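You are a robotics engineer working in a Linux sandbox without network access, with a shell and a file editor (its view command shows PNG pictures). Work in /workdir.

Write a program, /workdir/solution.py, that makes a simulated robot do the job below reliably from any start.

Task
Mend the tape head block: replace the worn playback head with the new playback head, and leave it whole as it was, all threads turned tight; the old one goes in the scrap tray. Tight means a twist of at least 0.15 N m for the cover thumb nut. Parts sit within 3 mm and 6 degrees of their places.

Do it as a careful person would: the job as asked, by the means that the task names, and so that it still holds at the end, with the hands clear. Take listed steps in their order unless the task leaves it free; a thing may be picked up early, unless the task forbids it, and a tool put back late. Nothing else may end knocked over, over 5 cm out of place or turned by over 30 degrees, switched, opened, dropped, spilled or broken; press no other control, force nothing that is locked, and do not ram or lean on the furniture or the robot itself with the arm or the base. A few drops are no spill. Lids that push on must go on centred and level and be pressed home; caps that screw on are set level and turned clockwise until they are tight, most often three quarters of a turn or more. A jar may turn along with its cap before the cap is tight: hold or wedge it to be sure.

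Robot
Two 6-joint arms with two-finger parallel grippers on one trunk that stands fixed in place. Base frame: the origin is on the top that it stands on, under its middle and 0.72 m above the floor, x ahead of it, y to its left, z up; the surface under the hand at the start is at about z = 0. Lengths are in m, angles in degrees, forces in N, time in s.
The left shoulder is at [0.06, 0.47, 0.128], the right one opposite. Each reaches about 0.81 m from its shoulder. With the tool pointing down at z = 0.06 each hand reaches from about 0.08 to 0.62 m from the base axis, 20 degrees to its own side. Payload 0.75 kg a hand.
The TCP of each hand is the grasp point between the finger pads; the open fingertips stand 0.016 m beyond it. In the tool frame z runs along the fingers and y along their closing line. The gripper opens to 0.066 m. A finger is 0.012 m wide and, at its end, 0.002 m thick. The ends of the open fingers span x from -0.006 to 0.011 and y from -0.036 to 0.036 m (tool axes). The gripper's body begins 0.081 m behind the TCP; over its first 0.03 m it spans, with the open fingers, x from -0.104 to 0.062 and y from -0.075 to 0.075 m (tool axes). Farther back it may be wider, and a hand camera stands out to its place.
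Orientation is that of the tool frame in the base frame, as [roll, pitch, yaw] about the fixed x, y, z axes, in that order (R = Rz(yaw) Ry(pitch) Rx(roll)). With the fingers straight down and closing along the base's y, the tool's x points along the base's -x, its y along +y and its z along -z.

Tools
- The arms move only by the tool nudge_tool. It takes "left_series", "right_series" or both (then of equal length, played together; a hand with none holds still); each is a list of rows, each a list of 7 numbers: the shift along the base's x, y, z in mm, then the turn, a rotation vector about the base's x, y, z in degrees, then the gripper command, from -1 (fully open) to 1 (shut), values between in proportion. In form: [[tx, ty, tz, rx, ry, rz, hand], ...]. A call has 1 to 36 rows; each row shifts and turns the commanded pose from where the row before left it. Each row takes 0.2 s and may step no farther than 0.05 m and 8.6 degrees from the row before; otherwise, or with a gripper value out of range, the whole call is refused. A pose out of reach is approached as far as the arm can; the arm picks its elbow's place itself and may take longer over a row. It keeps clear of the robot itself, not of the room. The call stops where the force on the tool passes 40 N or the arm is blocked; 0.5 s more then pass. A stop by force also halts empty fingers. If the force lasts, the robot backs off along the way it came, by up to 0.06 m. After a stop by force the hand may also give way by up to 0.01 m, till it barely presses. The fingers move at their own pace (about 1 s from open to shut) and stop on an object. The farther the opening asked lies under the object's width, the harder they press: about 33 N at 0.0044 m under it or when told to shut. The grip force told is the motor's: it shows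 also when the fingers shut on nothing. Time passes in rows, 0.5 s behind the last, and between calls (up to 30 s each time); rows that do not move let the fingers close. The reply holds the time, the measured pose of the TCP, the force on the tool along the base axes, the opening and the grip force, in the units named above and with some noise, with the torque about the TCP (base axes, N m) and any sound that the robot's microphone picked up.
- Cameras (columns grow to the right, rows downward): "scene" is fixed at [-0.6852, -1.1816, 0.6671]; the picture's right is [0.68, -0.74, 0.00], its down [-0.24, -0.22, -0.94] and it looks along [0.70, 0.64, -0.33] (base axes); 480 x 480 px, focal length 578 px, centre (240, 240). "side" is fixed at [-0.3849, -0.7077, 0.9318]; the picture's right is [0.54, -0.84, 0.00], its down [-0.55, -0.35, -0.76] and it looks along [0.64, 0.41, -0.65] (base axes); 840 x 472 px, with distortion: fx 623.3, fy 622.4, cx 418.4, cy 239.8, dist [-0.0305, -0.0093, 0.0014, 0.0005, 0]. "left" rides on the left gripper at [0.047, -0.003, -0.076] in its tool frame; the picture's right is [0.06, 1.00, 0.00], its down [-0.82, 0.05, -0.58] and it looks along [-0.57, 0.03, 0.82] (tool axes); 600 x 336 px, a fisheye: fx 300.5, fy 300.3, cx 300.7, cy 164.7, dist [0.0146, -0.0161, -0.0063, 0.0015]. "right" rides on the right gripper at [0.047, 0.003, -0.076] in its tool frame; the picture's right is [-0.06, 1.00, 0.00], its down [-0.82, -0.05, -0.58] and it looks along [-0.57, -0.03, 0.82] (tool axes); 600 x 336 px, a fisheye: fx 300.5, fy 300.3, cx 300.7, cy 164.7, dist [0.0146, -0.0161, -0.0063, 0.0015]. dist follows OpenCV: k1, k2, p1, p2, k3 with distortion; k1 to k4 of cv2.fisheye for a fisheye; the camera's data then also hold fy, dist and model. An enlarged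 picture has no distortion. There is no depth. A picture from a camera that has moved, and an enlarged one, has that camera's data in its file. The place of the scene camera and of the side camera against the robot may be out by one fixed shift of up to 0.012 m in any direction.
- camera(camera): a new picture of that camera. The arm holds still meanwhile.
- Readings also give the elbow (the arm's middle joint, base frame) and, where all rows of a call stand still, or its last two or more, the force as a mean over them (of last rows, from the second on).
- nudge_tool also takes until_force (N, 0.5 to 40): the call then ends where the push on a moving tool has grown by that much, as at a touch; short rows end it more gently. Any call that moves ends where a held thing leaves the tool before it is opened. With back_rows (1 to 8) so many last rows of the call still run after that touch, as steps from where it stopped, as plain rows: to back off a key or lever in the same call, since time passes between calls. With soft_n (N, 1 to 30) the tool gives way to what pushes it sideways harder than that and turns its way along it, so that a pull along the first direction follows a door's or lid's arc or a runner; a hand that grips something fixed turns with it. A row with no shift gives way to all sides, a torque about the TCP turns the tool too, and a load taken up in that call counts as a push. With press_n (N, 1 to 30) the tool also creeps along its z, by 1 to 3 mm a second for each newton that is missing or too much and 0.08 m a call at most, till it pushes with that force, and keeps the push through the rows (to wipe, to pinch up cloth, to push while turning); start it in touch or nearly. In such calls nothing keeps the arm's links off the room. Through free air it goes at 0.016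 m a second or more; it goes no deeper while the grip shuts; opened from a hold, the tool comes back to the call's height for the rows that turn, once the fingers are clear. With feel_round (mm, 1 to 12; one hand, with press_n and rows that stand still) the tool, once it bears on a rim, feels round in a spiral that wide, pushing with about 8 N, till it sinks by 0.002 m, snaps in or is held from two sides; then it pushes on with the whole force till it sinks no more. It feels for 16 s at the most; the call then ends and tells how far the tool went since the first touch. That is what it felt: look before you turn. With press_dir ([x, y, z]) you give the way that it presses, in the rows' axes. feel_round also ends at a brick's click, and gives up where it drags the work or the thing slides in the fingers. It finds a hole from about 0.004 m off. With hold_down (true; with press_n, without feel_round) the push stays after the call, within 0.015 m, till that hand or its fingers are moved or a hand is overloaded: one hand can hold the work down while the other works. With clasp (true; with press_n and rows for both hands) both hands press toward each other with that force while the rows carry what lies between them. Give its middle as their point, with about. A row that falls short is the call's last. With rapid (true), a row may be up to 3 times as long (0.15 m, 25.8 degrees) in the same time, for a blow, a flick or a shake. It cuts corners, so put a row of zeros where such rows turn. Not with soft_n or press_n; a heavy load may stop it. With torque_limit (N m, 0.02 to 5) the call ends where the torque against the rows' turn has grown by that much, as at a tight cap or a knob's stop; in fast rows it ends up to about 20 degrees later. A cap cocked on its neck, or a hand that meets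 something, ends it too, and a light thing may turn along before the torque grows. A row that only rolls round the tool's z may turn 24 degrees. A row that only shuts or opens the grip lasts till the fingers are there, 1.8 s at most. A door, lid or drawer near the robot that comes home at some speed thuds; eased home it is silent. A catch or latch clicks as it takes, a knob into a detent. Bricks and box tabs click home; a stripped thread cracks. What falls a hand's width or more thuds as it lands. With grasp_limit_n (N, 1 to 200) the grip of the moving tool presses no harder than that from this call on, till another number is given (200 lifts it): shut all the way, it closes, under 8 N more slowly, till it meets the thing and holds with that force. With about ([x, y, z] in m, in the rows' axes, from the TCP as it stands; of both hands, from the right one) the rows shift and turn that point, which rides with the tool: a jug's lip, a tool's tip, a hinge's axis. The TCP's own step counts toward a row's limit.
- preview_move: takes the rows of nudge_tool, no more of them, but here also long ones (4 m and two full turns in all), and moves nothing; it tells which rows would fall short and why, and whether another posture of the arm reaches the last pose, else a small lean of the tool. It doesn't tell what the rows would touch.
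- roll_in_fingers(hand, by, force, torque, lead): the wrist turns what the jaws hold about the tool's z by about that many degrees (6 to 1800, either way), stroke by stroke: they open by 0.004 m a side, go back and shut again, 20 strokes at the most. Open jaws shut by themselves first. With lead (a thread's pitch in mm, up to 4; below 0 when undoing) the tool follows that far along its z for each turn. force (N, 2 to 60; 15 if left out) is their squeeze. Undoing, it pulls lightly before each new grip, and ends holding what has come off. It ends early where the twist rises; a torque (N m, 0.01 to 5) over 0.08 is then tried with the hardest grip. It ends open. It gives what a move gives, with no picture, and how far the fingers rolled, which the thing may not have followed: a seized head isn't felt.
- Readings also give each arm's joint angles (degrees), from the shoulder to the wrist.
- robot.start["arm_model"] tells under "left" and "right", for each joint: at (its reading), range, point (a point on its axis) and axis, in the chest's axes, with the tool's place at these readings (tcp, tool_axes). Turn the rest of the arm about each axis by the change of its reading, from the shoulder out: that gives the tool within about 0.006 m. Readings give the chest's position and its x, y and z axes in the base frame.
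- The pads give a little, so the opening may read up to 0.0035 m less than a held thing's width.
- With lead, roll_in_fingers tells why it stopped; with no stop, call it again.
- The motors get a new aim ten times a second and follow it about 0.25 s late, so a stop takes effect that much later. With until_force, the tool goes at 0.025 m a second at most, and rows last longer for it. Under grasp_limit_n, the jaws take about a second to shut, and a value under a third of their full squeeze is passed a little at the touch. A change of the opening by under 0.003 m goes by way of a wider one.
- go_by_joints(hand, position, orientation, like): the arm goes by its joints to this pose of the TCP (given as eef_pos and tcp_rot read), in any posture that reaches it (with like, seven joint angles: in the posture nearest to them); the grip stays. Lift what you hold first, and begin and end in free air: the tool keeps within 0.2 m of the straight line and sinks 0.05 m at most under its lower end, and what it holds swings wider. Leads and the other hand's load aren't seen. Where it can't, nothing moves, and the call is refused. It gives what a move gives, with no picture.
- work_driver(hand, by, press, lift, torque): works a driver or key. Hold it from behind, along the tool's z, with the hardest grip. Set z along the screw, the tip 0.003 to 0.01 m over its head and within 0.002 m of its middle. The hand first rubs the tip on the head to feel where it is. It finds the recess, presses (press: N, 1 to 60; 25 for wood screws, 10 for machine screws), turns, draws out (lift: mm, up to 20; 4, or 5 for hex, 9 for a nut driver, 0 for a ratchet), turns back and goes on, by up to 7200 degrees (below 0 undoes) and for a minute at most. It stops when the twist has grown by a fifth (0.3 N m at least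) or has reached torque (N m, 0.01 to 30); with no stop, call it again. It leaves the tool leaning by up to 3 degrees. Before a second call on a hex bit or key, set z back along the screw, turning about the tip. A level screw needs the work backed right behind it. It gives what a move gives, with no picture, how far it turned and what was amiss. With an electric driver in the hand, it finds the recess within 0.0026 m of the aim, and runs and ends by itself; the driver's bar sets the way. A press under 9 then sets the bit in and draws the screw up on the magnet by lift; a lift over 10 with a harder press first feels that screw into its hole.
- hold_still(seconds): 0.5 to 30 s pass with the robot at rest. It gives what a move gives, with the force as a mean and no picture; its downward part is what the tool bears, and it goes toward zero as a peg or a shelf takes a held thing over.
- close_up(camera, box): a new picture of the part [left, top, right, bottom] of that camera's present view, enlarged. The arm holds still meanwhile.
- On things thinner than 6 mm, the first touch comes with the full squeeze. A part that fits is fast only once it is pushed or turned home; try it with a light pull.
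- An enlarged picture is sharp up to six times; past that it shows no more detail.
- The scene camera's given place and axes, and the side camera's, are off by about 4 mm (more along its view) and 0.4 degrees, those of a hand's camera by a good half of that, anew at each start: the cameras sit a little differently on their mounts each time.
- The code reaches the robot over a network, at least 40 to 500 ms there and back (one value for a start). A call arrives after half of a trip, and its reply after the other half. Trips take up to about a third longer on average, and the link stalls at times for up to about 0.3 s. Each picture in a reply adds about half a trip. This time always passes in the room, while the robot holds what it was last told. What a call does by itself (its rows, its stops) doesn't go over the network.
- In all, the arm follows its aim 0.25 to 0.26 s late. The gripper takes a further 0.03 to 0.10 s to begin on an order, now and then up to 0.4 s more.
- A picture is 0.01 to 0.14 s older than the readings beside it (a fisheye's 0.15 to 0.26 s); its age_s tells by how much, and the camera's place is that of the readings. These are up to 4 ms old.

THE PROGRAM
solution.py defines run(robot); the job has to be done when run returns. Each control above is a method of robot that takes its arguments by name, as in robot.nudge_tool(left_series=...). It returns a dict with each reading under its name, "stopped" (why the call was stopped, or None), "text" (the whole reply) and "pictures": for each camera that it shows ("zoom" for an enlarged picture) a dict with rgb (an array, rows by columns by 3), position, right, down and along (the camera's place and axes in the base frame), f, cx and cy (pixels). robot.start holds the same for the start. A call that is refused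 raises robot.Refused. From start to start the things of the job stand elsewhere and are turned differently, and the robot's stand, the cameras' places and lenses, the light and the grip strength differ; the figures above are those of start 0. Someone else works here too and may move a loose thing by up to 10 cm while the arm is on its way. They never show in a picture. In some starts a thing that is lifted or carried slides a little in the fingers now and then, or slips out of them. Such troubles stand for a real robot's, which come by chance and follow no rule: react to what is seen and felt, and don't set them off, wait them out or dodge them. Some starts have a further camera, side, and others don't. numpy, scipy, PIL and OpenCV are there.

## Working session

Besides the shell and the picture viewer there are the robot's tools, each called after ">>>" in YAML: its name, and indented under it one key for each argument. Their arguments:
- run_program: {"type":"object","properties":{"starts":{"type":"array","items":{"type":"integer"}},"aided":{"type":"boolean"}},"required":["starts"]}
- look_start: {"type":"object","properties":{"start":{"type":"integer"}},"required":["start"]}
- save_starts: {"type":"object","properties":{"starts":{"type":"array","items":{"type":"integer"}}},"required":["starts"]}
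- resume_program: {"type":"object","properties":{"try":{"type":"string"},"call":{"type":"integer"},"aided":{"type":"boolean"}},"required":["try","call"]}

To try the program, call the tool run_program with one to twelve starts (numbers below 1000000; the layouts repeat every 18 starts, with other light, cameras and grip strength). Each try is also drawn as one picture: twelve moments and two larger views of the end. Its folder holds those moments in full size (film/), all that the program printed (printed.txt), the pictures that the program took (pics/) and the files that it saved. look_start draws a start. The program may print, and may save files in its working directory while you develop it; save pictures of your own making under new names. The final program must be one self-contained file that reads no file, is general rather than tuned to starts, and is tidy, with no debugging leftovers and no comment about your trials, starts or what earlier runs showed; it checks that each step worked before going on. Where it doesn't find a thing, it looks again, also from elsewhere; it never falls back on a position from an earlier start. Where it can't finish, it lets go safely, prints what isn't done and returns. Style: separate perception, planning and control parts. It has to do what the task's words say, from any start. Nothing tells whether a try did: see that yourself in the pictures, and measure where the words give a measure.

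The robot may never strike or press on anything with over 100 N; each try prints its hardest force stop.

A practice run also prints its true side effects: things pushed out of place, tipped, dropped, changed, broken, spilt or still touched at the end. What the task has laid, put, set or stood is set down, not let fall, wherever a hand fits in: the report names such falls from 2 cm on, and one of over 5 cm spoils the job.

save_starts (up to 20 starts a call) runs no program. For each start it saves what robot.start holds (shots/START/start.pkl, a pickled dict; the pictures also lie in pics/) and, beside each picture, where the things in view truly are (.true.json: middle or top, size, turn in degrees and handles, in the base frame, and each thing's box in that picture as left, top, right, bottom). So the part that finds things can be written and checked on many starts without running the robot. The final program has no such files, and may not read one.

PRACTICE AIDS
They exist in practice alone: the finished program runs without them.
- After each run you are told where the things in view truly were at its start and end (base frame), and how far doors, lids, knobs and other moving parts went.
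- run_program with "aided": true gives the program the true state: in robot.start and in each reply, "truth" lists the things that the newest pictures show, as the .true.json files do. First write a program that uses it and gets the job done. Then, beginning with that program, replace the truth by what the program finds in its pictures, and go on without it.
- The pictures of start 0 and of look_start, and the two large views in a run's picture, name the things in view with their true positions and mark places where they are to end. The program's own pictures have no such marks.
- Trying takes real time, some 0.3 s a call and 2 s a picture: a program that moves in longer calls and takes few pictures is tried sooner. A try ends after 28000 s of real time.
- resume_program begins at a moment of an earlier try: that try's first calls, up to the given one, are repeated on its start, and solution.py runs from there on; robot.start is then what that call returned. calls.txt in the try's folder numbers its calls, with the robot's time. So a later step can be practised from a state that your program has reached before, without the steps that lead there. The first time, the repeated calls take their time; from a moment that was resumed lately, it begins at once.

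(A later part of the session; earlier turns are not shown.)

```bash
cd /workdir; cat dev/new/04_view.py dev/new/05_fit.py dev/new/06_kin.py
```

```text
# ======================================================================================================================
# Perception: pictures
# ======================================================================================================================

# Hue, its leeway and the least saturation of each colour, all taken against the colour of the table.
COLOURS = {'teal': (163, 22, 0.22), 'red': (-4, 14, 0.6), 'blue': (120, 22, 0.28), 'brass': (-70, 20, 0.35),
           'brown': (-20, 22, 0.18), 'wood': (-45, 20, 0.22)}


def ramp(value, low, high):
    return np.clip((value - low) / (high - low), 0, 1)


class View:
    """A picture with its camera."""

    def __init__(self, picture):
        rgb = picture['rgb'][:, :, :3].astype(np.float32)
        self.size = np.array(rgb.shape[1::-1])
        axes = np.column_stack([picture['right'], picture['down'], picture['along']])
        self.pose_as_read = frame(picture['position'], Rotation.from_matrix(axes).as_matrix())
        self.focal = np.array([picture['f'], picture.get('fy', picture['f'])])
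        self.centre = np.array([picture['cx'], picture['cy']]) - 0.5
        self.fisheye = np.asarray(picture['dist'], float) if picture.get('model') == 'fisheye' else None
        self.tone = cv2.GaussianBlur(np.sqrt(rgb + 8), (0, 0), 0.7)
        soft = cv2.GaussianBlur(rgb, (0, 0), 1.0) + 6
        self.chroma, self.light = np.log(soft[..., ::2] / soft[..., 1:2]), soft.mean(2)
        self.blocked = np.zeros(rgb.shape[:2], bool)

    def project(self, points):
        """The pixels of points given in the camera's frame."""
        if self.fisheye is None:
            plane = np.clip(points[..., :2] / np.maximum(points[..., 2:], 1e-4), -50, 50)
        else:
            radius = np.maximum(np.hypot(points[..., 0], points[..., 1]), 1e-9)
            angle = np.minimum(np.arctan2(radius, points[..., 2]), 1.45)
            plane = points[..., :2] * (angle * np.polyval([*self.fisheye[::-1], 1], angle ** 2) / radius)[..., None]
        return plane * self.focal + self.centre

    def block_fingers(self, tool_in_camera, gap):
        """Rules out the pixels that the fingers cover, and the dark corners of the lens."""
        mask = np.zeros(self.blocked.shape, np.uint8)
        for points in finger_points(gap):
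            points = apply(tool_in_camera, points)
            pixels = np.rint(np.clip(self.project(points[points[:, 2] > 0.004]), -4000, 4000)).astype(np.int32)
            cv2.fillConvexPoly(mask, cv2.convexHull(pixels), 1)
        self.blocked = ndimage.binary_dilation(mask, iterations=int(3 + self.focal[0] / 200))
        if self.fisheye is not None:
            rows, columns = np.indices(mask.shape)
            self.blocked |= np.hypot(columns - self.centre[0], rows - self.centre[1]) > self.focal[0]

    def shows(self, pixels, border=3):
        """Which pixels lie in the picture and clear of the fingers."""
        inside = np.all((pixels >= border) & (pixels <= self.size - 1 - border), -1)
        index = np.clip(np.rint(pixels), 0, self.size - 1).astype(int)
        return inside & ~self.blocked[index[..., 1], index[..., 0]]

    def outlines(self):
        """Where the picture has sharp edges away from the fingers; shadows have none."""
        detail = cv2.GaussianBlur(self.tone, (0, 0), 1.0) - cv2.GaussianBlur(self.tone, (0, 0), 3.5)
        return np.float32((np.abs(detail).max(2) > 0.35) & ~ndimage.binary_dilation(self.blocked, iterations=6))

    def likeness(self, colour, table):
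        """How well each pixel matches a colour, from 0 to 1, given the chroma and brightness of the table."""
        chroma = self.chroma - table[:2].astype(np.float32)
        saturation, light = np.linalg.norm(chroma, axis=2), self.light / np.float32(table[2])
        if colour == 'table':
            return ramp(saturation, 0.1, 0.05) * ramp(light, 0.25, 0.35)
        if colour is None:
            contrast = np.abs(np.log(light / cv2.GaussianBlur(light, (0, 0), 12)))
            return np.maximum(ramp(saturation, 0.06, 0.12), ramp(contrast, 0.2, 0.4))
        hue, leeway, least = COLOURS[colour]
        miss = np.abs(wrap(np.degrees(np.arctan2(chroma[..., 1], chroma[..., 0])) - hue))
        return ramp(miss, 1.5 * leeway, leeway) * ramp(saturation, 0.7 * least, 1.2 * least)


def sample(image, pixels):
    pixels = pixels.astype(np.float32)
    return cv2.remap(image, pixels[..., 0], pixels[..., 1], cv2.INTER_LINEAR, borderMode=cv2.BORDER_REPLICATE)
# ======================================================================================================================
# Perception: fitting models to pictures
# ======================================================================================================================

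def clarity(strength):
    """How sure an edge of this strength is, from 0 to 1."""
    return strength ** 2 / (strength ** 2 + 0.25 ** 2)


class Trace:
    """The edges of a shape as a view would show them, with the shape at a pose in the camera's frame."""

    def __init__(self, view, shape, pose, screens=()):
        edges = shape.edges_seen_from(inv(pose)[:3, 3])
        points = apply(pose, edges[:, :3])
        keep = (points[:, 2] > 0.01) & view.shows(view.project(points))
        for screen, screen_pose in screens:
            back = inv(screen_pose)
            keep[keep] = ~screen.hides(back[:3, 3], apply(back, points[keep]), margin=0.0)
        edges, points = edges[keep], points[keep]
        self.view, self.pixels = view, view.project(points)
        along = view.project(points + 1e-4 * edges[:, 3:6] @ pose[:3, :3].T) - self.pixels
        self.along = unit(along)
        self.across = self.along[:, ::-1] * [1, -1]
        self.weights = edges[:, 13] * np.minimum(np.linalg.norm(along, axis=1) * shape.spacing / 1e-4 / 5.0, 1.0)
        slope = np.stack([np.sum((view.project(points + 1e-5 * axis) - self.pixels) * self.across, 1) / 1e-5
                          for axis in pose[:3, :3].T], 1)
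        self.slopes = np.hstack([slope, np.cross(edges[:, :3], slope)])

    def contrast(self, reach):
        """The strength of edges at whole pixels across each edge point, from -reach to reach."""
        lines = self.pixels[:, None] + np.arange(-reach - 1, reach + 2)[:, None] * self.across[:, None]
        taps = [sample(self.view.tone, lines + k * self.along[:, None]) for k in (-2, 0, 2)]
        profile = sum(taps) / 3
        across = np.linalg.norm(profile[:, 2:] - profile[:, :-2], axis=2) / 2
        along = np.linalg.norm(taps[2] - taps[0], axis=2)[:, 1:-1] / 4
        return np.maximum(across - along, 0) * self.view.shows(lines[:, 1:-1], 1)

    def match(self, tolerance):
        """For each edge point the offset to the likeliest edge in the picture, and the trust in it."""
        reach = int(np.ceil(2.5 * tolerance)) + 2
        strength = self.contrast(reach)
        left, middle, right = strength[:, :-2], strength[:, 1:-1], strength[:, 2:]
        peak = (middle > left) & (middle >= right)
        offsets = np.arange(1 - reach, reach) + peak * (left - right) / np.minimum(left + right - 2 * middle, -1e-6) / 2
        odds = peak * clarity(middle) * np.exp(-0.5 * (offsets / tolerance) ** 2)
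        best = (np.arange(len(odds)), odds.argmax(1))
        return offsets[best], odds[best] ** 2 / (odds.sum(1) + 1e-6)


@dataclass
class Fit:
    """A pose, its covariance in its own frame, and the share of the shape's edges that the picture bears out."""
    pose: np.ndarray
    covariance: np.ndarray
    support: float = 0.0
    length: float = 0.0

    @property
    def evidence(self):
        return (self.support - 0.45) * self.length


def refine(view, shape, guess, prior, screens, start, tolerances=(5, 3.5, 2.5, 1.8, 1.2, 1.0, 1.0)):
    """Draws the shape's edges onto those in the picture, held to a guess by a prior covariance."""
    pose, stiffness = start, np.linalg.inv(prior)
    for tolerance in tolerances:
        trace = Trace(view, shape, pose, screens)
        if trace.weights.sum() < 6:
            return Fit(guess, prior)
        offsets, trust = trace.match(tolerance)
        pull, step = untwist(inv(pose) @ guess), np.zeros(6)
        for _ in range(3):
            misfit = (offsets - trace.slopes @ step) / tolerance
            weights = trust * trace.weights / (1 + misfit ** 2) / (4 * tolerance ** 2)
            information = trace.slopes.T @ (trace.slopes * weights[:, None]) + stiffness
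            step = np.linalg.solve(information, trace.slopes.T @ (weights * offsets) + stiffness @ pull)
        pose = pose @ twist(step)
    return Fit(pose, np.linalg.inv(information), np.average(trust, weights=trace.weights), trace.weights.sum())


def search(view, shape, guess, prior, screens=()):
    """Fits a shape near a guess. Blur changes a thing's apparent size, so the distance that this gives is doubted."""
    eye = inv(guess)[:3, 3]
    along_sight = np.append(eye, [0, 0, 0]) * 1.5 * np.linalg.norm(eye) / view.focal[0] / np.ptp(shape.edges[:, :2])
    doubt = np.outer(along_sight, along_sight)
    fit = comb(view, shape, guess, prior + doubt, screens)
    return Fit(fit.pose, fit.covariance + 2 * doubt, fit.support, fit.length)


def comb(view, shape, guess, prior, screens):
    """Looks through the spread of the prior, from coarse to fine, and refines the best poses found there."""
    trace = Trace(view, shape, guess, screens)
    if trace.weights.sum() < 6:
        return Fit(guess, prior)
    root = np.linalg.cholesky(prior)
    slopes = trace.slopes @ root
    wander = np.sqrt(np.average(np.sum(slopes ** 2, 1), weights=trace.weights))
    if wander < 2.0:
        return refine(view, shape, guess, prior, screens, guess, (3, 2, 1.4, 1.0, 1.0))
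    reach = int(min(3.5 * wander, 120)) + 4
    chosen = np.arange(0, len(slopes), max(1, len(slopes) // 350))
    clear = clarity(trace.contrast(reach)[chosen])
    clear = np.maximum(clear - cv2.blur(clear, (21, 1)), 0).astype(np.float32)
    slopes, weights = slopes[chosen], trace.weights[chosen] / trace.weights[chosen].sum()
    gram = slopes.T @ (slopes * weights[:, None])
    random = np.random.default_rng(0)
    pool, blur = random.normal(size=(4000, 6)) * 1.2, max(wander / 4, 1.5)
    while True:
        field = cv2.GaussianBlur(clear, (0, 0), sigmaX=blur, sigmaY=1e-3) * blur
        index = np.clip(np.rint(pool @ slopes.T).astype(int) + reach, 0, 2 * reach)
        scores = field[np.arange(len(field)), index] @ weights - 0.002 * np.sum(pool ** 2, 1)
        rest, best = pool[np.argsort(-scores)[:600]], []
        while len(rest) and len(best) < 12:
            best.append(rest[0])
            rest = rest[np.sum((rest - rest[0]) @ gram * (rest - rest[0]), 1) > max(blur, 2.5) ** 2]
        if blur <= 1.5:
            break
        jitter = np.linalg.cholesky(np.linalg.inv(gram * 3 / blur ** 2 + np.eye(6)))
        pool = np.vstack([best] + [centre + random.normal(size=(200, 6)) @ jitter.T for centre in best])
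        blur = max(blur / 1.6, 1.5)
    fits = [refine(view, shape, guess, prior, screens, guess @ twist(root @ draw)) for draw in best[:3]]
    return max(fits, key=lambda fit: fit.support)


class Sweep:
    """Slides a thing, lying in various ways, over a level square and scores its edges and colour at every place."""
    DIRECTIONS = 12

    def __init__(self, look, thing, centre, radius, allowed):
        """The last argument tells for points on the square whether the thing could lie there."""
        self.view, self.camera, self.shape, self.centre = look, look.camera, thing.shape, centre
        extent = np.linalg.norm(self.shape.corners, axis=1).max()
        pixel = np.linalg.norm(self.camera[:3, 3] - centre) / look.focal[0]
        self.cell = max(min(extent / 30, 3 * MM), 2 * pixel)
        self.reach, self.border = int(radius / self.cell), int(extent / self.cell) + 2
        self.tone = cv2.GaussianBlur(look.tone, (0, 0), 0.35 * self.cell / pixel)
        self.colour = look.colour(thing.colour)
        self.allowed = allowed(self.grid(self.reach, 0))
        self.layers = {}

    def grid(self, reach, level):
        steps = np.arange(-reach, reach + 1) * self.cell
        return self.centre + plane_grid(steps, steps, level * self.cell)

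    def layer(self, level):
        """What speaks for an edge in each direction, and last for the colour, in a plane above the square."""
        if level not in self.layers:
            pixels = self.view.project(apply(inv(self.camera), self.grid(self.reach + self.border, level)))
            down, right = np.gradient(sample(self.tone, pixels), axis=(0, 1))
            maps = []
            for angle in np.arange(self.DIRECTIONS) * np.pi / self.DIRECTIONS:
                across, along = (np.linalg.norm(down * np.float32(a) + right * np.float32(b), axis=2)
                                 for a, b in ((-np.sin(angle), np.cos(angle)), (np.cos(angle), np.sin(angle))))
                clear = clarity(np.maximum(across - 1.5 * along, 0) / 2)
                maps.append(clear - 0.6 * cv2.blur(clear, (9, 9)) - 0.15)
            maps.append(sample(self.colour, pixels) - 0.35)
            self.layers[level] = np.array(maps) * self.view.shows(pixels)
        return self.layers[level]

    def best_place(self, lie):
        """The highest score of the thing lying as in a pose about the origin, and its pose where it has that score."""
        eye = self.camera[:3, 3] - self.centre
        edges = self.shape.edges_seen_from(apply(inv(lie), eye))
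        paint, areas = self.shape.paint_seen_from(apply(inv(lie), eye))
        stride = 1 + len(edges) // 140
        points, tangents = apply(lie, edges[::stride, :3]), edges[::stride, 3:6] @ lie[:3, :3].T
        tangents -= (points - eye) * tangents[:, 2:] / (points - eye)[:, 2:]
        kinds = np.rint(np.arctan2(tangents[:, 1], tangents[:, 0]) / np.pi * self.DIRECTIONS) % self.DIRECTIONS
        weights = edges[::stride, 13] * stride * np.minimum(np.linalg.norm(tangents, axis=1), 1) * self.shape.spacing
        cells = np.rint(np.vstack([points, apply(lie, paint)]) / self.cell).astype(int) + [self.border, self.border, 0]
        kinds = np.concatenate([kinds, np.full(len(paint), -1)]).astype(int)
        weights = np.concatenate([weights, areas / (8 * self.cell)]).astype(np.float32)
        scores, size = np.where(self.allowed, 0, -1).astype(np.float32), len(self.allowed)
        for (x, y, level), kind, weight in zip(cells.tolist(), kinds, weights):
            scores += weight * self.layer(level)[kind, x:x + size, y:y + size]
        best = np.array(np.unravel_index(scores.argmax(), scores.shape))
        return scores.max(), frame(self.centre) @ flat(*(best - self.reach) * self.cell) @ lie

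    def best_places(self, lies):
        scores, poses = zip(*map(self.best_place, lies))
        return np.array(scores), poses


def fit_colour(looks, colour, probes, centre):
    """The pose near a centre, however tilted, in which a thing's probes best agree with its colour in all the looks.

    Gives the agreement, up to 1, and the pose.
    """
    masks = [cv2.GaussianBlur(look.colour(colour), (0, 0), 2.5) - 0.5 for look in looks]
    random = np.random.default_rng(0)
    pool = np.append(centre, [0, 0, 0]) + random.normal(size=(12000, 6)) * [0.035, 0.035, 0.025, 30, 12, 180]
    for share in 0.75 ** np.arange(12):
        pool[:, 2] = np.abs(pool[:, 2])
        axes = Rotation.from_euler('xyz', pool[:, 3:], degrees=True).as_matrix()
        points = probes[:, :3] @ axes.transpose(0, 2, 1) + pool[:, None, :3]
        scores = np.mean([np.prod(look.at(mask, points), 0) @ probes[:, 3] for look, mask in zip(looks, masks)], 0)
        best, pose = pool[np.argsort(-scores)[:60]], frame(pool[scores.argmax(), :3], axes[scores.argmax()])
        jitter = share * random.normal(size=(50, 60, 6)) * [0.012, 0.012, 0.012, 15, 6, 8]
        pool = np.vstack([best, *(best + jitter)])
    return scores.max(), pose
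# ======================================================================================================================
# Perception: where the arms and the things are
# ======================================================================================================================

def tool_reading(reply, side):
    return frame(reply[side + '_eef_pos'], Rotation.from_euler('xyz', reply[side + '_tcp_rot'], True).as_matrix())


class Chain:
    """The kinematics of an arm with a waist, a shoulder, an elbow and a wrist whose three axes meet."""
    AXES = np.eye(3)[[2, 1, 1, 2, 1, 2]]

    def __init__(self, model, chest):
        rest, self.limits, points, axes = (np.delete(model[key], 2, 0) for key in ('at', 'range', 'point', 'axis'))
        self.shoulder = points[1] + chest
        self.upper, self.fore, self.hand = np.linalg.norm(np.diff([*points[[1, 2, 4]], model['tcp']], axis=0), axis=1)
        upper = points[2] - points[1]
        self.crook = np.degrees(np.arctan2(upper @ np.cross(axes[1], UP), upper[2])) - rest[1]
        self.links = np.outer([0, self.upper, self.fore, 0, 0, self.hand], UP)
        self.links[1] = rot((0, self.crook, 0)) @ self.links[1]

    def joints(self, angles):
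        """The tool's pose, and a point on each joint's axis and its direction."""
        point, turned, points, axes = self.shoulder, np.eye(3), [], []
        for axis, angle, link in zip(self.AXES, angles, self.links):
            points.append(point)
            axes.append(turned @ axis)
            turned = turned @ rot(axis * angle)
            point = point + turned @ link
        return frame(point, turned), np.array(points), np.array(axes)

    def forward(self, angles):
        return self.joints(angles)[0]

    def jacobian(self, angles):
        """The tool's step, in its own frame, for a radian of each joint."""
        tool, points, axes = self.joints(angles)
        return np.hstack([np.cross(axes, tool[:3, 3] - points) @ tool[:3, :3], axes @ tool[:3, :3]]).T

    def wrist(self, poses):
        """The middle of the wrist, from the shoulder."""
        return poses[..., :3, 3] - self.hand * poses[..., :3, 2] - self.shoulder

    def span(self, bend):
        """The distance from shoulder to wrist with the elbow bent that far."""
        return np.sqrt(self.upper ** 2 + self.fore ** 2 + 2 * self.upper * self.fore * np.cos(np.radians(bend)))

    def inverse(self, poses):
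        """The joint angles, elbow up, of one pose or many; the arm is stretched toward a pose out of reach."""
        x, y, z = np.moveaxis(self.wrist(poses), -1, 0)
        waist = np.arctan2(y, x)
        cosine = (x * x + y * y + z * z - self.upper ** 2 - self.fore ** 2) / (2 * self.upper * self.fore)
        bend = np.arccos(np.clip(cosine, -1, 1))
        upper = np.arctan2(np.hypot(x, y), z) - np.arctan2(np.sin(bend), self.upper / self.fore + np.cos(bend))
        rows = [poses[..., k, :3] for k in range(3)]
        for angle, (a, b) in ((waist, (0, 1)), (upper + bend, (2, 0))):
            cos, sin = np.cos(angle)[..., None], np.sin(angle)[..., None]
            rows[a], rows[b] = cos * rows[a] + sin * rows[b], cos * rows[b] - sin * rows[a]
        wrist = (np.arctan2(rows[1][..., 2], rows[0][..., 2]), np.arccos(np.clip(rows[2][..., 2], -1, 1)),
                 np.arctan2(rows[2][..., 1], -rows[2][..., 0]))
        return np.degrees(np.stack([waist, upper, bend, *wrist], -1)) + [0, -self.crook, self.crook, 0, 0, 0]

    def forearm(self, poses):
        """Points along the middle of the forearm for each of many poses."""
        waist, lean = np.radians(self.inverse(poses)[:, :2] + [0, self.crook]).T
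        elbow = np.column_stack([np.sin(lean) * np.cos(waist), np.sin(lean) * np.sin(waist), np.cos(lean)])
        return self.shoulder + np.linspace(self.upper * elbow, self.wrist(poses), 9, axis=1)

    def leeway(self, angles):
        """How far each joint is from the end of its range, a straight elbow or wrist counting as an end."""
        lows = np.maximum(self.limits[:, 0], [-180, -180, self.crook + 3, -180, 3, -180])
        return np.minimum(angles - lows, self.limits[:, 1] - angles)
```

```bash
cd /workdir; cat dev/new/07_world.py dev/new/08_things.py dev/new/09_terrain.py
```

```text
class World:
    """A Kalman filter over the errors of the arms and cameras and the poses of the things."""

    def __init__(self):
        self.values, self.slots = {}, {}
        self.covariance = np.zeros((0, 0))

    def __getitem__(self, name):
        return self.values[name]

    def declare(self, name, value, covariance):
        """Takes in a pose or a vector, forgetting what was known of it."""
        if name not in self.slots:
            self.slots[name] = slice(len(self.covariance), len(self.covariance) + len(covariance))
            self.covariance = np.pad(self.covariance, (0, len(covariance)))
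        slot = self.slots[name]
        self.values[name] = value
        self.covariance[slot, :] = self.covariance[:, slot] = 0
        self.covariance[slot, slot] = covariance

    def loosen(self, name, covariance):
        self.covariance[self.slots[name], self.slots[name]] += covariance

    def _matrix(self, slopes):
        matrix = np.zeros((6, len(self.covariance)))
        for name, slope in slopes.items():
            matrix[:, self.slots[name]] += slope
        return matrix

    def expect(self, model):
        """The pose that the model of a measurement predicts, and its covariance."""
        pose, slopes = model(self.values)
        matrix = self._matrix(slopes)
        return pose, matrix @ self.covariance @ matrix.T

    def learn(self, model, fit):
        """Takes in a measured pose."""
        values, change = self.values, np.zeros(len(self.covariance))
        noise = fit.covariance + spread(0.1, 0.03)
        for _ in range(3):
            pose, slopes = model(values)
            matrix = self._matrix(slopes)
            gain = np.linalg.solve(matrix @ self.covariance @ matrix.T + noise, matrix @ self.covariance).T
            change = gain @ (untwist(inv(pose) @ fit.pose) + matrix @ change)
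            values = {name: value @ twist(change[self.slots[name]]) if value.ndim == 2
                      else value + change[self.slots[name]] for name, value in self.values.items()}
        rest = np.eye(len(change)) - gain @ matrix
        self.values, self.covariance = values, rest @ self.covariance @ rest.T + gain @ noise @ gain.T


class Limb:
    """Where an arm and its camera truly are, given what the motors read."""

    def __init__(self, side, start, world):
        self.side, self.world = side, world
        self.chain = Chain(start['arm_model'][side], np.array(start['chest position']))
        self.joints, self.mount = side + ' joints', side + ' mount'
        self.table_colour, self.learnt_at = None, None
        mount = inv(tool_reading(start, side)) @ View(start['pictures'][side]).pose_as_read
        world.declare(self.mount, mount, spread(2.2, 0.25))
        world.declare(self.joints, np.zeros(8), np.diag(np.radians([2, 2, 2, 2, 2, 2, 4, 4]) ** 2))

    def levers(self, angles):
        """The lever of the hand's weight about each joint."""
        tool, points, axes = self.chain.joints(angles)
        return np.sum(np.cross(tool[:3, 3] - 0.09 * tool[:3, 2] - points, -UP) * axes, 1)

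    def error_slopes(self, angles):
        """How each joint's error grows with its offset and with the give of shoulder and elbow under weight."""
        return np.hstack([np.eye(6), np.diag(self.levers(angles))[:, 1:3]])

    def true_angles(self, angles, values=None):
        return angles + np.degrees(self.error_slopes(angles) @ (values or self.world.values)[self.joints])

    def readings_for(self, true):
        """What the motors read when the joints truly stand at these angles."""
        angles = true
        for _ in range(3):
            angles = angles + true - self.true_angles(angles)
        return angles

    def tool(self, angles):
        return self.chain.forward(self.true_angles(angles))

    def moved_to(self, angles):
        """Trusts the joints' errors less, the farther the joints have gone since these were last measured."""
        if self.learnt_at is not None:
            travel = np.append(np.abs(angles - self.learnt_at), [0, 0])
            self.world.loosen(self.joints, np.diag(np.radians(0.008) ** 2 * travel))
        self.learnt_at = angles

    def sight_of(self, name, angles):
        """The model of a thing's pose in the camera's frame."""
        def model(values):
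            true = self.true_angles(angles, values)
            in_tool = inv(self.chain.forward(true)) @ values[name]
            in_camera = inv(values[self.mount]) @ in_tool
            joints = -adjoint(inv(in_tool)) @ self.chain.jacobian(true) @ self.error_slopes(angles)
            return in_camera, {name: np.eye(6), self.mount: -adjoint(inv(in_camera)), self.joints: joints}
        return model

    def sight_of_held(self, name):
        """The same for a thing whose pose is kept in the tool's frame."""
        def model(values):
            in_camera = inv(values[self.mount]) @ values[name]
            return in_camera, {name: np.eye(6), self.mount: -adjoint(inv(in_camera))}
        return model

    def sight_of_fingers(self, values):
        return inv(values[self.mount]), {self.mount: -adjoint(values[self.mount])}


class Look(View):
    """A picture from a hand's camera, with the readings of its arm."""

    def __init__(self, picture, limb, angles, gap):
        super().__init__(picture)
        self.limb, self.angles, self.gap = limb, angles, gap
        self.block_fingers(inv(limb.world[limb.mount]), gap)

    @property
    def camera(self):
        return self.limb.tool(self.angles) @ self.limb.world[self.limb.mount]

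    def colour(self, name):
        return self.likeness(name, self.limb.table_colour)

    def at(self, image, points):
        """The image's values at a grid of points in the room, and which of these points the picture shows."""
        pixels = self.project(apply(inv(self.camera), points))
        return sample(image, pixels), self.shows(pixels)

    def colour_share(self, thing, pose):
        """How much of a thing's coloured faces has its colour here, with the thing at a pose in the camera's frame."""
        points, areas = thing.shape.paint_seen_from(inv(pose)[:3, 3])
        pixels = self.project(apply(pose, points))[None]
        areas = areas * self.shows(pixels)[0]
        return sample(self.colour(thing.colour), pixels)[0] @ areas / areas.sum() if areas.any() else 0.0


def commonest_colour(looks):
    """The chroma and brightness that fill most of the working area in these pictures: those of the table."""
    area = plane_grid(np.arange(0.1, 0.4, 0.01), np.arange(-0.35, 0.35, 0.01), 0.0)
    samples = [look.at(np.dstack([look.chroma, look.light]), area) for look in looks]
    colours = np.vstack([values[shown] for values, shown in samples])
    near = np.linalg.norm((colours - np.median(colours, 0))[:, :2], axis=1) < 0.08
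    return np.median(colours[near] if near.any() else colours, 0)
PADS = flat(3 * MM, 0, 12.5 * MM)  # where the fingers bear on a part, in the tool's frame


@dataclass(eq=False)
class Grip:
    """The tool's pose in a part's frame, how wide the part is there, and how poor a hold that makes."""
    pose: np.ndarray
    width: float
    cost: float = 0.0

    @property
    def from_above(self):
        return self.pose[2, 2] < -0.95


def grips(heights, widths, leans):
    """Grips round a point on a part's axis, at three heights: from straight above, aslant, and from side or foot.

    The widths give the part's width and a cost for each heading of the hand.
    """
    return [Grip(hand_pose([0, 0, heights[np.digitize(abs(lean), (1, 90))] * MM], heading, lean) @ inv(PADS),
                 width * MM, cost) for heading, (width, cost) in widths.items() for lean in leans]


def cover_holds(point, roll, width):
    """The hand's two poses at a point of the cover, rolled that far from above about the cover's length."""
    pads = frame(np.array(point) * MM, rot((roll, 0, 0)))
    return [Grip(pads @ hand_pose((0, 0, 0), heading) @ inv(PADS), width * MM, abs(point[0]) / 2)
            for heading in (0, 180)]


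def hand_pose(position, heading, lean=0.0):
    """The tool pointing down, its camera looking along the heading; a lean tips the fingers that way."""
    return frame(position, rot((0, 0, heading)) @ rot((0, -lean, 0)) @ np.diag([-1.0, 1.0, -1.0]))


class Thing:
    """Something on the table; its pose is kept in the world's filter under its name."""

    def __init__(self, name, shape, colour, rests=(((0, 0, 0), 360),)):
        """Each rest is a turn that lays the thing on one of its faces, and the yaw after which it then looks alike."""
        self.name, self.shape, self.colour = name, shape, colour
        self.state, self.last_seen = 'lost', None
        self.rests = []
        for turn, period in rests:
            corners = shape.corners @ rot(turn).T
            low, high = corners.min(0), corners.max(0)
            self.rests.append((frame(-np.append((low + high)[:2] / 2, low[2] * any(turn)), rot(turn)), period))

    @property
    def size(self):
        return np.ptp(self.shape.corners, axis=0)

    @property
    def middle(self):
        return self.shape.corners.min(0) + self.size / 2

    def lowest(self, pose):
        return apply(pose, self.shape.corners)[:, 2].min()

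    def lies(self):
        """The poses about the origin that a picture can tell apart; of two alike, the one nearer to the last."""
        step = np.clip(np.degrees(8 * MM / self.size.max()), 4, 10)
        last = 0 if self.last_seen is None else np.degrees(np.arctan2(self.last_seen[1, 0], self.last_seen[0, 0]))
        return [flat(0, 0, 0, last + yaw) @ rest for rest, period in self.rests
                for yaw in np.arange(-period / 2, period / 2, step)]


class Part(Thing):
    """A thing that the hands move. It is seated on the block, loose on the table, held or lost."""

    def __init__(self, name, shape, colour, rests, holds, seat, depth):
        """The depth is how far above its seat the part first meets the block."""
        super().__init__(name, shape, colour, rests)
        self.grips, self.seat, self.depth = holds, flat(*np.array(seat) * MM), depth * MM
        self.state, self.offset = 'seated', np.eye(4)

    @property
    def rise(self):
        """How far above its seat the part is while it is on the block."""
        return self.offset[2, 3]


class Bench:
    """The things of the job and what is known of them."""

    def __init__(self):
        self.world = World()
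        any_face = [(turn, 360) for turn in ((0, 0, 0), (90, 0, 0), (-90, 0, 0), (0, 90, 0), (0, -90, 0), (180, 0, 0))]
        leans = (0, 25, -25, 40, -40, 90, -90, 140, -140, 180)
        head_grips = grips((18.5, 22.5, 16), {90: (21, 0), -90: (21, 0), 0: (21, 2), 180: (21, 2)}, leans)
        self.worn, self.new = (Part(name, head_shape(), colour, any_face, head_grips, (PLAY, 0, 19), 7)
                               for name, colour in (('worn head', 'brown'), ('new head', 'blue')))
        self.new.state = 'lost'
        shield_grips = grips((27.5, 31.5, 19.5), {90: (30, 0), -90: (30, 0), 0: (30, 2), 180: (30, 2)}, leans)
        self.shield = Part('hum shield', shield_shape(), 'brass', any_face, shield_grips, (PLAY, 0, 17), 34)
        cover_grips = grips((8.5, 10.5), {0: (15, 0), 180: (15, 0)}, (0, 25, -25))
        for x in (0, -24, 24):
            cover_grips += cover_holds((x, 0, 8), 180, 47.7)
            cover_grips += cover_holds((x, 14, 2), -90, 4) + cover_holds((x, -14, 2), 90, 4)
        cover_rests = [((roll, 0, 0), 180) for roll in (0, 180, 40, -40)]
        self.cover = Part('cover', cover_shape(), 'teal', cover_rests, cover_grips, (0, 0, 58), 16)
        nut_grips = grips((6, 7.7, 7.7), dict.fromkeys(range(0, 360, 30), (20.5, 0)), (0, 40, -40, 140, -140))
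        nut_grips += grips((6, 7.7, 9.7), dict.fromkeys((90, -90), (20.5, 0)), (90, -90))
        nut_rests = [((0, 0, 0), 1), ((90, 0, 0), 360), ((180, 0, 0), 1)]
        self.nuts = [Part(name, nut_shape(), None, nut_rests, nut_grips, (x, 0, 62), 12)
                     for name, x in zip(('first nut', 'second nut'), STUDS)]
        self.parts = [self.worn, self.new, self.shield, self.cover, *self.nuts]
        self.tray = Thing('scrap tray', tray_shape(), 'red', [((0, 0, 0), 180)])
        self.plate = plate_shape()
        self.block = Thing('head block', self.plate, 'teal')
        self.rebuild()

    def rebuild(self):
        """Makes the block's shape that of the plate with the parts that are on it now."""
        self.block.shape = self.block_without(None)

    def block_without(self, absent):
        shape = Shape(self.plate.spacing / MM).add(self.plate, np.eye(4))
        for part in self.parts:
            if part.state == 'seated' and part is not absent:
                shape.add(part.shape, part.seat @ part.offset, painted=part is self.cover)
        return shape

    def mark(self, thing, state, offset=np.eye(4)):
        thing.state, thing.offset = state, offset
        self.rebuild()

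    def lose(self, thing, pose):
        """Notes that a thing has to be looked for, and where it was last."""
        thing.last_seen = pose
        self.mark(thing, 'lost')

    def pose(self, thing):
        if thing.state == 'seated':
            return self.world[self.block.name] @ thing.seat @ thing.offset
        return self.world[thing.name]

    def standing(self):
        """The things whose places on the table are known."""
        return [thing for thing in (self.block, self.tray, *self.parts) if thing.state == 'loose']

    def in_way_of(self, part):
        """The loose parts that one may have struck between where it was last and where it lies."""
        ends = [pose[:2, 3] for pose in (part.last_seen, self.pose(part)) if pose is not None]
        return [other for other in self.parts if other is not part and other.state == 'loose'
                and np.linalg.norm(ends - self.pose(other)[:2, 3], axis=1).min() < part.size.max() / 2 + 0.04]
class Terrain:
    """Maps of the table top: where it is bare, and how high things may stand on it."""
    CELL = 4 * MM
    TALL = 0.27  # the height allowed for a bright thing that is not known
    ORIGIN = np.array([-0.24, -0.8])
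    POINTS = plane_grid(ORIGIN[0] + CELL * np.arange(270), ORIGIN[1] + CELL * np.arange(401), 0.0)

    def __init__(self, bench, shoulders):
        self.bench = bench
        self.robot = np.where(self.distance_to((0, 0)) < 0.04, 1.0, 0.0)
        for shoulder in shoulders:
            self.robot[self.distance_to(shoulder) < 0.06] = 0.2
        self.bare, self.explained = np.zeros((2, *self.robot.shape), bool)
        self.ceiling, self.to_wall = np.zeros(self.robot.shape), np.ones(self.robot.shape)

    def distance_to(self, point):
        return np.linalg.norm(self.POINTS[..., :2] - point[:2], axis=2)

    def distances(self, mask):
        """How far each cell lies from the nearest one in the mask."""
        return ndimage.distance_transform_edt(~mask) * self.CELL

    def closed(self, mask, radius):
        """The mask with the gaps filled that a disc of this radius does not fit into."""
        return self.distances(self.distances(mask) > radius) > radius

    def cells(self, points):
        """The indices of the cells under the points."""
        return tuple(np.clip(np.rint((points[..., k] - self.ORIGIN[k]) / self.CELL), 0, size - 1).astype(np.int32)
                     for k, size in enumerate(self.robot.shape))

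    def chart(self, looks):
        """Sorts the cells by their colours into bare table, flat things, dark surroundings and what may be tall."""
        table, low, bright, seen = np.zeros((4, *self.robot.shape), bool)
        for look in looks:
            layers = [look.colour('table'), look.colour('red') + look.colour('wood'),
                      look.light / np.float32(1.4 * look.limb.table_colour[2])]
            values, shown = look.at(np.dstack(layers), self.POINTS)
            seen |= shown
            for mask, value in zip((table, low, bright), np.moveaxis(values, 2, 0)):
                mask |= ndimage.binary_opening(shown & (value > 0.5), np.ones((3, 3)))
        patches, _ = ndimage.label(ndimage.binary_opening(table, np.ones((5, 5))))
        self.bare = patches == 1 + np.bincount(patches.ravel(), minlength=2)[1:].argmax()
        low = ndimage.binary_fill_holes(self.distances(low) < 0.01)
        tall = self.closed(bright & ~self.bare & ~low | ~seen & (self.POINTS[..., 0] > 0.3), 0.05)
        self.ceiling = np.select([self.bare, low, tall], [0.0, 0.02, self.TALL], 0.08)
        self._find_walls()

    def _find_walls(self):
        """Takes each broad patch that may be tall for a wall."""
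        tall = ndimage.binary_fill_holes(self.ceiling >= self.TALL) & ~self.explained
        walls = tall & (self.distances(self.distances(~tall) > 0.035) < 0.055)
        self.to_wall = self.distances(walls) - self.distances(~walls)

    def clearance(self, points):
        """How far the points lie from the walls; below zero inside them."""
        return np.maximum(self.to_wall[self.cells(points)], points[..., 2] - self.TALL)

    def relief(self, things):
        """The heights of some things whose places are known."""
        heights = np.zeros(self.robot.shape)
        for thing in things:
            for *_, corners in thing.shape.solids:
                corners = apply(self.bench.pose(thing), corners)
                outline = cv2.convexHull(np.column_stack(self.cells(corners)[::-1]))
                heights = np.maximum(heights, cv2.fillConvexPoly(0 * heights, outline, corners[:, 2].max()))
        return heights

    def explain(self, thing):
        """Puts down to a thing that has been found whatever the pictures showed around it."""
        self.explained |= self.distances(self.relief([thing]) > 0) < 0.015 + thing.size[2] / 2
        self._find_walls()

    def occupy(self, point):
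        """Notes that something lies here."""
        self.bare &= self.distance_to(point) > 0.03

    def known(self, without=()):
        """The heights of the things of the job."""
        return self.relief([thing for thing in self.bench.standing() if thing not in without])

    def feared(self):
        """The heights of all else, taking it to rise steeply from its rim."""
        depth = self.distances(self.bare | self.explained)
        return np.minimum(self.ceiling, 0.02 + 4 * depth) * (depth > 0)

    def skyline(self):
        """The heights that a moving hand has to stay above."""
        heights = np.maximum.reduce([self.known(), self.feared(), self.TALL * (self.to_wall < 0.015)])
        return np.maximum(ndimage.maximum_filter(heights, 7), 0.02)

    def room(self, without=()):
        """How far each cell lies from anything that is not bare table."""
        return self.distances(~self.bare | (self.robot + self.known(without) > 0))

    def leads(self, thing, looks):
        """The places, likeliest first, where the pictures show a patch of the thing's size, at best of its colour."""
        points = self.POINTS + UP * thing.size[2] * 0.7
        allowed = (self.distances(self.closed(self.bare, 0.09)) < 0.015) & (self.known([thing]) < 0.02)
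        allowed = allowed * (self.distances(self.robot > 0) > 0.055)
        if thing is not self.bench.block:
            allowed = allowed * ramp(self.to_wall, 0.01, 0.05)
        size = np.sqrt(thing.size[0] * thing.size[1]) / self.CELL
        scores = np.zeros(self.robot.shape)
        for look in looks:
            likeness = 0.2 * look.colour(None) * (1 - look.colour('wood')) + 0.8 * look.colour(thing.colour)
            likeness, shown = look.at(cv2.GaussianBlur(likeness, (0, 0), 1.5), points)
            inner, outer = (ndimage.gaussian_filter(likeness * shown, size * share) for share in (0.25, 0.8))
            scores = np.maximum(scores, (inner - 2 * outer) * allowed)
        peaks = (scores == ndimage.maximum_filter(scores, int(size) + 15)) & (scores > 0.02)
        return points[peaks][np.argsort(-scores[peaks])]
```

```bash
cd /workdir; cat dev/new/10_plan.py
```

```text
# ======================================================================================================================
# Planning
# ======================================================================================================================

def hand_points(gap):
    """Points on the outside of the hand, in the tool's frame."""
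    fingers = np.unique(np.vstack(list(finger_points(gap, FINGER_PIECES[:1], 3))).round(5), axis=0)
    ring = circle(2, sides=20)
    body = ring * np.where(ring[:, :1] < 0, [104, 75], [62, 75])
    rest = [at_height(body * share, -81) for share in (0.4, 0.7, 1)]
    rest += [at_height(body, -111), at_height(ring[::2] * 60, -160), at_height(ring[::2] * 50, -220)]
    return np.vstack([fingers, np.vstack(rest) * MM])


def outline_points(shape):
    return np.vstack([shape.corners, shape.edges[::6, :3]])


def carried(poses, points):
    """The points as each of many poses carries them."""
    poses = np.asarray(poses, np.float32)
    return points.astype(np.float32) @ poses[:, :3, :3].transpose(0, 2, 1) + poses[:, None, :3, 3]


def nearest(clouds, point):
    """How near each cloud of points comes to the upright line through a point."""
    return np.linalg.norm(clouds[..., :2] - point[:2], axis=2).min(1)


def excess(value, scale):
    """A cost that sets in where the value passes zero."""
    return (np.maximum(value, 0) / scale) ** 2


def within_reach(chain, pose, radius=np.inf):
    """The pose, moved toward the shoulder if the wrist would lie beyond the radius or stretch the arm."""
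    wrist = chain.wrist(pose)
    radius = min(radius, np.sqrt(max(chain.span(15) ** 2 - wrist[2] ** 2, 0.01)))
    return flat(*wrist[:2] * min(0.0, radius / np.linalg.norm(wrist[:2]) - 1)) @ pose


def joint_line(chain, vias):
    """Joint angles in small steps along straight lines through the given ones."""
    track = [vias[0]]
    for start, end in zip(vias, vias[1:]):
        distance, angle = apart(chain.forward(start), chain.forward(end))
        count = int(max(distance / 0.012, angle / 5, np.abs(end - start).max() / 5)) + 1
        track += list(np.linspace(start, end, count + 1)[1:])
    return np.array(track)


def paced(chain, track):
    """Joint angles along a track at the pace of the rows, slower up and down than across."""
    poses = [chain.forward(angles) for angles in track]
    steps = [max(np.linalg.norm((b - a)[:3, 3] / [0.036, 0.036, 0.02]), apart(a, b)[1] / 7.5, 1e-6)
             for a, b in zip(poses, poses[1:])]
    clock = np.cumsum([0] + steps)
    times = np.linspace(0, clock[-1], int(clock[-1]) + 2)[1:]
    return np.column_stack([np.interp(times, clock, joint) for joint in np.transpose(track)])


@dataclass
class Goals:
    """Poses for a part, what each of them costs, and whether they lie on the block."""
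    poses: np.ndarray
    costs: np.ndarray
    on_block: bool = False


@dataclass
class Move:
    """The next carry of a part: by which arm and grip, to which pose, and whether that is a goal or a halt."""
    limb: Limb
    grip: Grip
    pose: np.ndarray
    final: bool


class Planner:
    """Chooses arms, grips, places, viewpoints and routes by their cost in reach and nearness to things."""
    HANDLING = 8.0  # the cost of setting a part down and taking it up again
    CARRYING = 5.0  # the cost of a metre
    SHOULDER_ROOM = 0.125  # how far the hand has to stay from the axis of its own shoulder

    def __init__(self, bench, terrain, limbs):
        self.bench, self.terrain, self.limbs = bench, terrain, limbs
        self.failures = []

    def maps(self, without=()):
        """The heights of what is known, the same grown by a cell, and those of what is feared."""
        known = self.terrain.known(without) + self.terrain.robot
        return known, ndimage.maximum_filter(known, 3), self.terrain.feared()

    @staticmethod
    def strain(limb, tools):
        """The cost of the arm's postures for the tool's poses; infinite out of reach."""
        angles = limb.chain.inverse(tools)
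        leeway = limb.chain.leeway(angles)
        cost = excess([20, 15, 32, 20, 25, 25] - leeway, 10).sum(-1) + excess(75 - angles[..., 2], 20)
        return np.where(leeway.min(-1) < 7, np.inf, cost + (angles[..., 3] / 60) ** 2 + (angles[..., 5] / 200) ** 2)

    def walls(self, limb, tools, points, margin):
        """The cost of bringing the hand's points or the forearm near a wall."""
        hand, forearm = (self.terrain.clearance(cloud).min(1) for cloud in (points, limb.chain.forearm(tools)))
        gap = np.minimum(hand, forearm - 0.04) - 2 * margin
        return np.where(gap < -0.02, np.inf, excess(0.035 - gap, 0.015))

    def effort(self, limb, tools, gap, maps, margin=5 * MM):
        """The cost of the tool's poses; infinite where the arm cannot take them or the hand would hit something."""
        costs = self.strain(limb, tools)
        chosen = np.isfinite(costs)
        points = carried(tools[chosen], hand_points(gap))
        cells = self.terrain.cells(points)
        known, near, feared = ((layer[cells] - points[..., 2]).max(1) for layer in maps)
        costs[chosen] += np.select([known > 0, near > 0], [np.inf, 30], excess(near + margin, margin))
        costs[chosen] += excess(feared + 0.02, 0.025) + self.walls(limb, tools[chosen], points, margin)
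        costs[chosen] += excess(0.06 + margin - nearest(points, (0, 0)), 0.012)
        costs[chosen] += excess(self.SHOULDER_ROOM + margin - nearest(points, limb.chain.shoulder), 0.011)
        for side, failed in self.failures:
            if side == limb.side:
                miss = np.sum(((tools - failed)[:, :3] / [0.6, 0.6, 0.6, 0.08]) ** 2, (1, 2))
                costs += 5 * np.exp(-miss)
        return costs

    def handling(self, part, poses, options, on_block):
        """The cost of taking up or setting down the part at each of the poses with each arm and grip."""
        maps = self.maps([part, self.bench.block] if on_block else [part])
        costs = np.full((len(poses), len(options)), np.inf)
        for column, (limb, grip) in enumerate(options):
            tools = poses @ grip.pose
            chosen = (np.abs(tools[:, 2, 1]) < 0.8) & (tools[:, 2, 2] < -0.55)
            if chosen.any() and (not on_block or grip.from_above and grip.cost < 1):
                tools = tools[chosen]
                clear = raised(tools, part.depth + 0.02) if on_block else drawn_back(tools, 0.04)
                costs[chosen, column] = (self.effort(limb, tools, grip.width + 0.014, maps) + self.strain(limb, clear)
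                                         + 4 * (1 + tools[:, 2, 2]) + grip.cost / 2)
        return costs

    def sites(self, part, rests):
        """Poses in which the part can lie on bare table."""
        room = self.terrain.room([part])
        spots = self.terrain.POINTS[::9, ::9][room[::9, ::9] > 0.035]
        reach = np.min([np.linalg.norm((spots - limb.chain.shoulder)[:, :2], axis=1) for limb in self.limbs], 0)
        lies = [flat(0, 0, 0, yaw) @ rest for rest, _ in rests for yaw in range(0, 360, 30)]
        poses = np.array([frame(spot) for spot in spots[reach < 0.58]]).reshape(-1, 1, 4, 4) @ lies
        poses = poses.reshape(-1, 4, 4)
        clearance = room[self.terrain.cells(carried(poses, outline_points(part.shape)[::3]))].min(1)
        fits = clearance > 0.02
        return Goals(poses[fits], excess(0.06 - clearance[fits], 0.015))

    def aside(self, part):
        """Places for a part until it is needed again, off the ground that both arms reach and from the new head."""
        sites = self.sites(part, part.rests[:1])
        spots = sites.poses[:, :3, 3]
        farther = np.max([np.linalg.norm((spots - limb.chain.shoulder)[:, :2], axis=1) for limb in self.limbs], 0)
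        costs = sites.costs + np.minimum(excess(0.7 - farther, 0.08), 2.0)
        if self.bench.new.state == 'loose':
            costs += excess(0.16 - np.linalg.norm(spots - self.bench.pose(self.bench.new)[:3, 3], axis=1), 0.04)
        return Goals(sites.poses, costs)

    def lies_well(self, part):
        """Whether a part stands upright on the table with room around it."""
        if part.state != 'loose':
            return False
        pose = self.bench.pose(part)
        room = self.terrain.room([part])[self.terrain.cells(apply(pose, outline_points(part.shape)))].min()
        return pose[2, 2] > 0.98 and pose[2, 3] < 4 * MM and room > 0.025

    def in_tray(self, part):
        tray = self.bench.pose(self.bench.tray)
        offsets = [(x, y, yaw) for x in (-0.02, 0, 0.02) for y in (-0.012, 0, 0.012) for yaw in range(0, 360, 30)]
        poses = [tray @ flat(x, y, 4 * MM, yaw) for x, y, yaw in offsets]
        return Goals(np.array(poses), np.array([np.hypot(x, y) / 0.02 for x, y, _ in offsets]))

    def on_seat(self, part):
        seat = self.bench.pose(self.bench.block) @ part.seat
        poses = [seat @ flat(0, 0, 0, yaw) for yaw in (range(0, 360, 15) if part in self.bench.nuts else [0])]
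        return Goals(np.array(poses), np.zeros(len(poses)), on_block=True)

    def options(self, holds):
        return [(limb, grip) for limb in self.limbs for grip in holds]

    def pinching(self, cover, poses):
        """The cost of taking the cover by a long edge at each of the poses."""
        pinches = [grip for grip in cover.grips if abs(grip.pose[1, 2]) > 0.9]
        return self.handling(cover, poses, self.options(pinches), False).min(1)

    def for_rocking(self, cover):
        """Places where the cover can lie on its handle, and be rocked and pinched."""
        sites = self.sites(cover, cover.rests[1:2])
        return Goals(sites.poses, sites.costs + self.pinching(cover, sites.poses @ cover_rocked(1)))

    def rocking(self, cover):
        """The arm and the tool's pose that rock the cover on its handle: level if it is not, else fit for a pinch."""
        pose = self.bench.pose(cover)
        if abs(pose[2, 1]) > 0.35:
            side, cost = np.sign(pose[2, 1]), 0.0
        else:
            cost, side = min((self.pinching(cover, (pose @ cover_rocked(side))[None])[0], side) for side in (-1, 1))
        options = self.options(cover_holds((0, side * 19, -7), 180, 0))
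        costs = self.handling(cover, pose[None], options, False)[0] + cost
        return options[costs.argmin()] if costs.min() < 2 * self.HANDLING else None

    def risk(self, part, source, move):
        """The cost of a carry's route; the higher it leads, the worse a slip would be."""
        points = np.vstack([hand_points(move.grip.width), apply(inv(move.grip.pose), outline_points(part.shape))])
        track = self.route(move.limb, *(raised(pose, 0.03) @ move.grip.pose for pose in (source, move.pose)), points)
        return sum(0.03 + excess(move.limb.chain.forward(angles)[2, 3] - 0.12, 0.1) for angles in track)

    def next_move(self, part, source, goals, hold=None):
        """The first carry of the cheapest way to a goal, with up to two halts for a new grip or the other arm."""
        options = self.options(part.grips) + ([hold] if hold else [])
        if hold:
            take = np.append(np.full(len(options) - 1, np.inf), 0.0)
        else:
            take = self.handling(part, source[None], options, part.state == 'seated')[0]

        def way(start, ends):
            return self.CARRYING * np.linalg.norm(ends[:, :2, 3] - start[:2, 3], axis=1)

        def best(costs, poses, final):
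            """A route's risk counts against the same arm's moves that end nearby, till those are tried themselves."""
            risks, tried = np.zeros(costs.shape), {}
            index = np.unravel_index(costs.argmin(), costs.shape)
            while index not in tried and len(tried) < 12 and np.isfinite(costs[index]):
                move = Move(*options[index[1]], poses[index[0]], final)
                risk = self.risk(part, source, move)
                tried[index] = (costs[index] + risk, costs[index], move)
                alike = np.outer(np.exp(-(way(move.pose, poses) / 0.6) ** 2), [arm is move.limb for arm, _ in options])
                risks = np.maximum(risks, risk * alike)
                index = np.unravel_index((costs + risks).argmin(), costs.shape)
            return min(tried.values(), key=lambda choice: choice[0])[1:] if tried else (np.inf, None)

        if not len(goals.poses):
            raise Trouble(f'there is no room for the {part.name}')
        arrive = self.handling(part, goals.poses, options, goals.on_block) + goals.costs[:, None]
        choices = [best(take + arrive + way(source, goals.poses)[:, None], goals.poses, True)]
        for rests, enough in ((part.rests[:1], 2 * self.HANDLING), (part.rests[:5], 4 * self.HANDLING)):
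            sites = self.sites(part, rests) if min(cost for cost, _ in choices) > enough else None
            if sites is None or not len(sites.poses):
                continue
            use, halt = self.handling(part, sites.poses, options, False), sites.costs + self.HANDLING
            onward = (use + arrive.min(0)).min(1) + way(goals.poses[arrive.min(1).argmin()], sites.poses)
            onward = np.minimum(onward, (use + (use + (halt + onward)[:, None]).min(0)).min(1))
            choices.append(best(take + use + (halt + onward + way(source, sites.poses))[:, None], sites.poses, False))
        cost, move = min(choices, key=lambda choice: choice[0])
        if not np.isfinite(cost):
            raise Trouble(f'no arm can take the {part.name} to its place')
        return move

    def turning(self, nut, turn):
        """The arm, and the tool's pose in the nut's frame, from which it best rolls by the turn about the nut."""
        starts = np.array([hand_pose([0, 0, 21 * MM], heading) for heading in range(0, 360, 10)])
        maps, choices = self.maps([self.bench.block]), []
        for limb in self.limbs:
            tools = self.bench.pose(nut) @ starts
            costs = np.mean([self.effort(limb, tools @ flat(0, 0, 0, roll), 0.03, maps) for roll in
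                             np.linspace(0, turn, 12)], 0) + self.strain(limb, raised(tools, 0.035))
            choices.append((costs.min(), limb, starts[costs.argmin()]))
        cost, limb, start = min(choices, key=lambda choice: choice[0])
        if not np.isfinite(cost):
            raise Trouble(f'no arm can turn the {nut.name}')
        return limb, start

    def viewpoint(self, spot, distance, taken, postures):
        """An arm and a pose from which its camera sees the spot, from another side than in the looks taken.

        The postures give, for each arm that may be used, its joint angles and the cost of using it.
        """
        ray, camera = np.array([-0.37, 0, 0.93]), np.array([0.047, 0, -0.076])
        ways = np.array([(heading, lean, share) for heading in range(0, 360, 20) for lean in (-25, -10, 5, 20, 35)
                         for share in (1, 1.25, 1.6)])
        tools = np.array([hand_pose(spot, heading, lean) @ frame(-camera - share * distance * ray)
                          for heading, lean, share in ways])
        costs = ((ways[:, 1] - 5) / 20) ** 2 + 8 * (ways[:, 2] - 1)
        for look in taken:
            costs += 8 * np.exp(-np.sum((tools[:, :3, :3] @ ray - unit(spot - look.camera[:3, 3])) ** 2, 1) / 0.5 ** 2)
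        maps, choices = self.maps(), []
        for limb, (angles, toll) in postures.items():
            travel = np.abs(limb.chain.inverse(tools) - angles).max(1) / 120
            total = costs + toll + travel + self.effort(limb, tools, 0.066, maps, margin=0.02)
            choices.append((total.min(), limb, tools[total.argmin()]))
        cost, limb, tool = min(choices, key=lambda choice: choice[0])
        if not np.isfinite(cost):
            raise OutOfSight(f'no camera can be brought over {np.round(spot, 2)}')
        return limb, tool

    def route(self, limb, start, goal, points):
        """True joint angles, one set a row, that take the points on the tool low but clear over all things."""
        chain, terrain = limb.chain, self.terrain
        heights = terrain.skyline()
        ends = [chain.inverse(start), chain.inverse(goal)]
        choices = []
        for radius in (np.inf, 0.42, 0.28, 0.2):
            inner = [chain.inverse(within_reach(chain, pose, radius)) for pose in (start, goal)]
            poses = np.array([chain.forward(angles) for angles in joint_line(chain, [ends[0], *inner, ends[1]])])
            crowded = np.maximum(self.SHOULDER_ROOM - nearest(carried(poses, points), chain.shoulder), 0)
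            poses[:, :2, 3] += unit(chain.wrist(poses)[:, :2]) * ndimage.maximum_filter1d(crowded, 5)[:, None]
            cloud = carried(poses, points)
            needed = poses[:, 2, 3] + np.maximum((heights[terrain.cells(cloud)] - cloud[..., 2]).max(1) + 0.015, 0)
            needed = ndimage.maximum_filter1d(needed, 7)
            poses[:, 2, 3] = np.minimum(np.maximum.accumulate(needed), np.maximum.accumulate(needed[::-1])[::-1])
            reached = np.array([within_reach(chain, pose) for pose in poses])
            over = chain.inverse(reached)
            track = np.vstack([joint_line(chain, [ends[0], over[0]]), over, joint_line(chain, [over[-1], ends[1]])])
            cloud = carried(reached, points)
            brushes = np.any(np.maximum(terrain.robot, heights)[terrain.cells(cloud)] > cloud[..., 2], 1).sum()
            track = paced(chain, track)
            choices.append((len(track) + 5 * brushes + 50 * np.any(chain.leeway(track) < 0), track))
        return min(choices, key=lambda choice: choice[0])[1]
```

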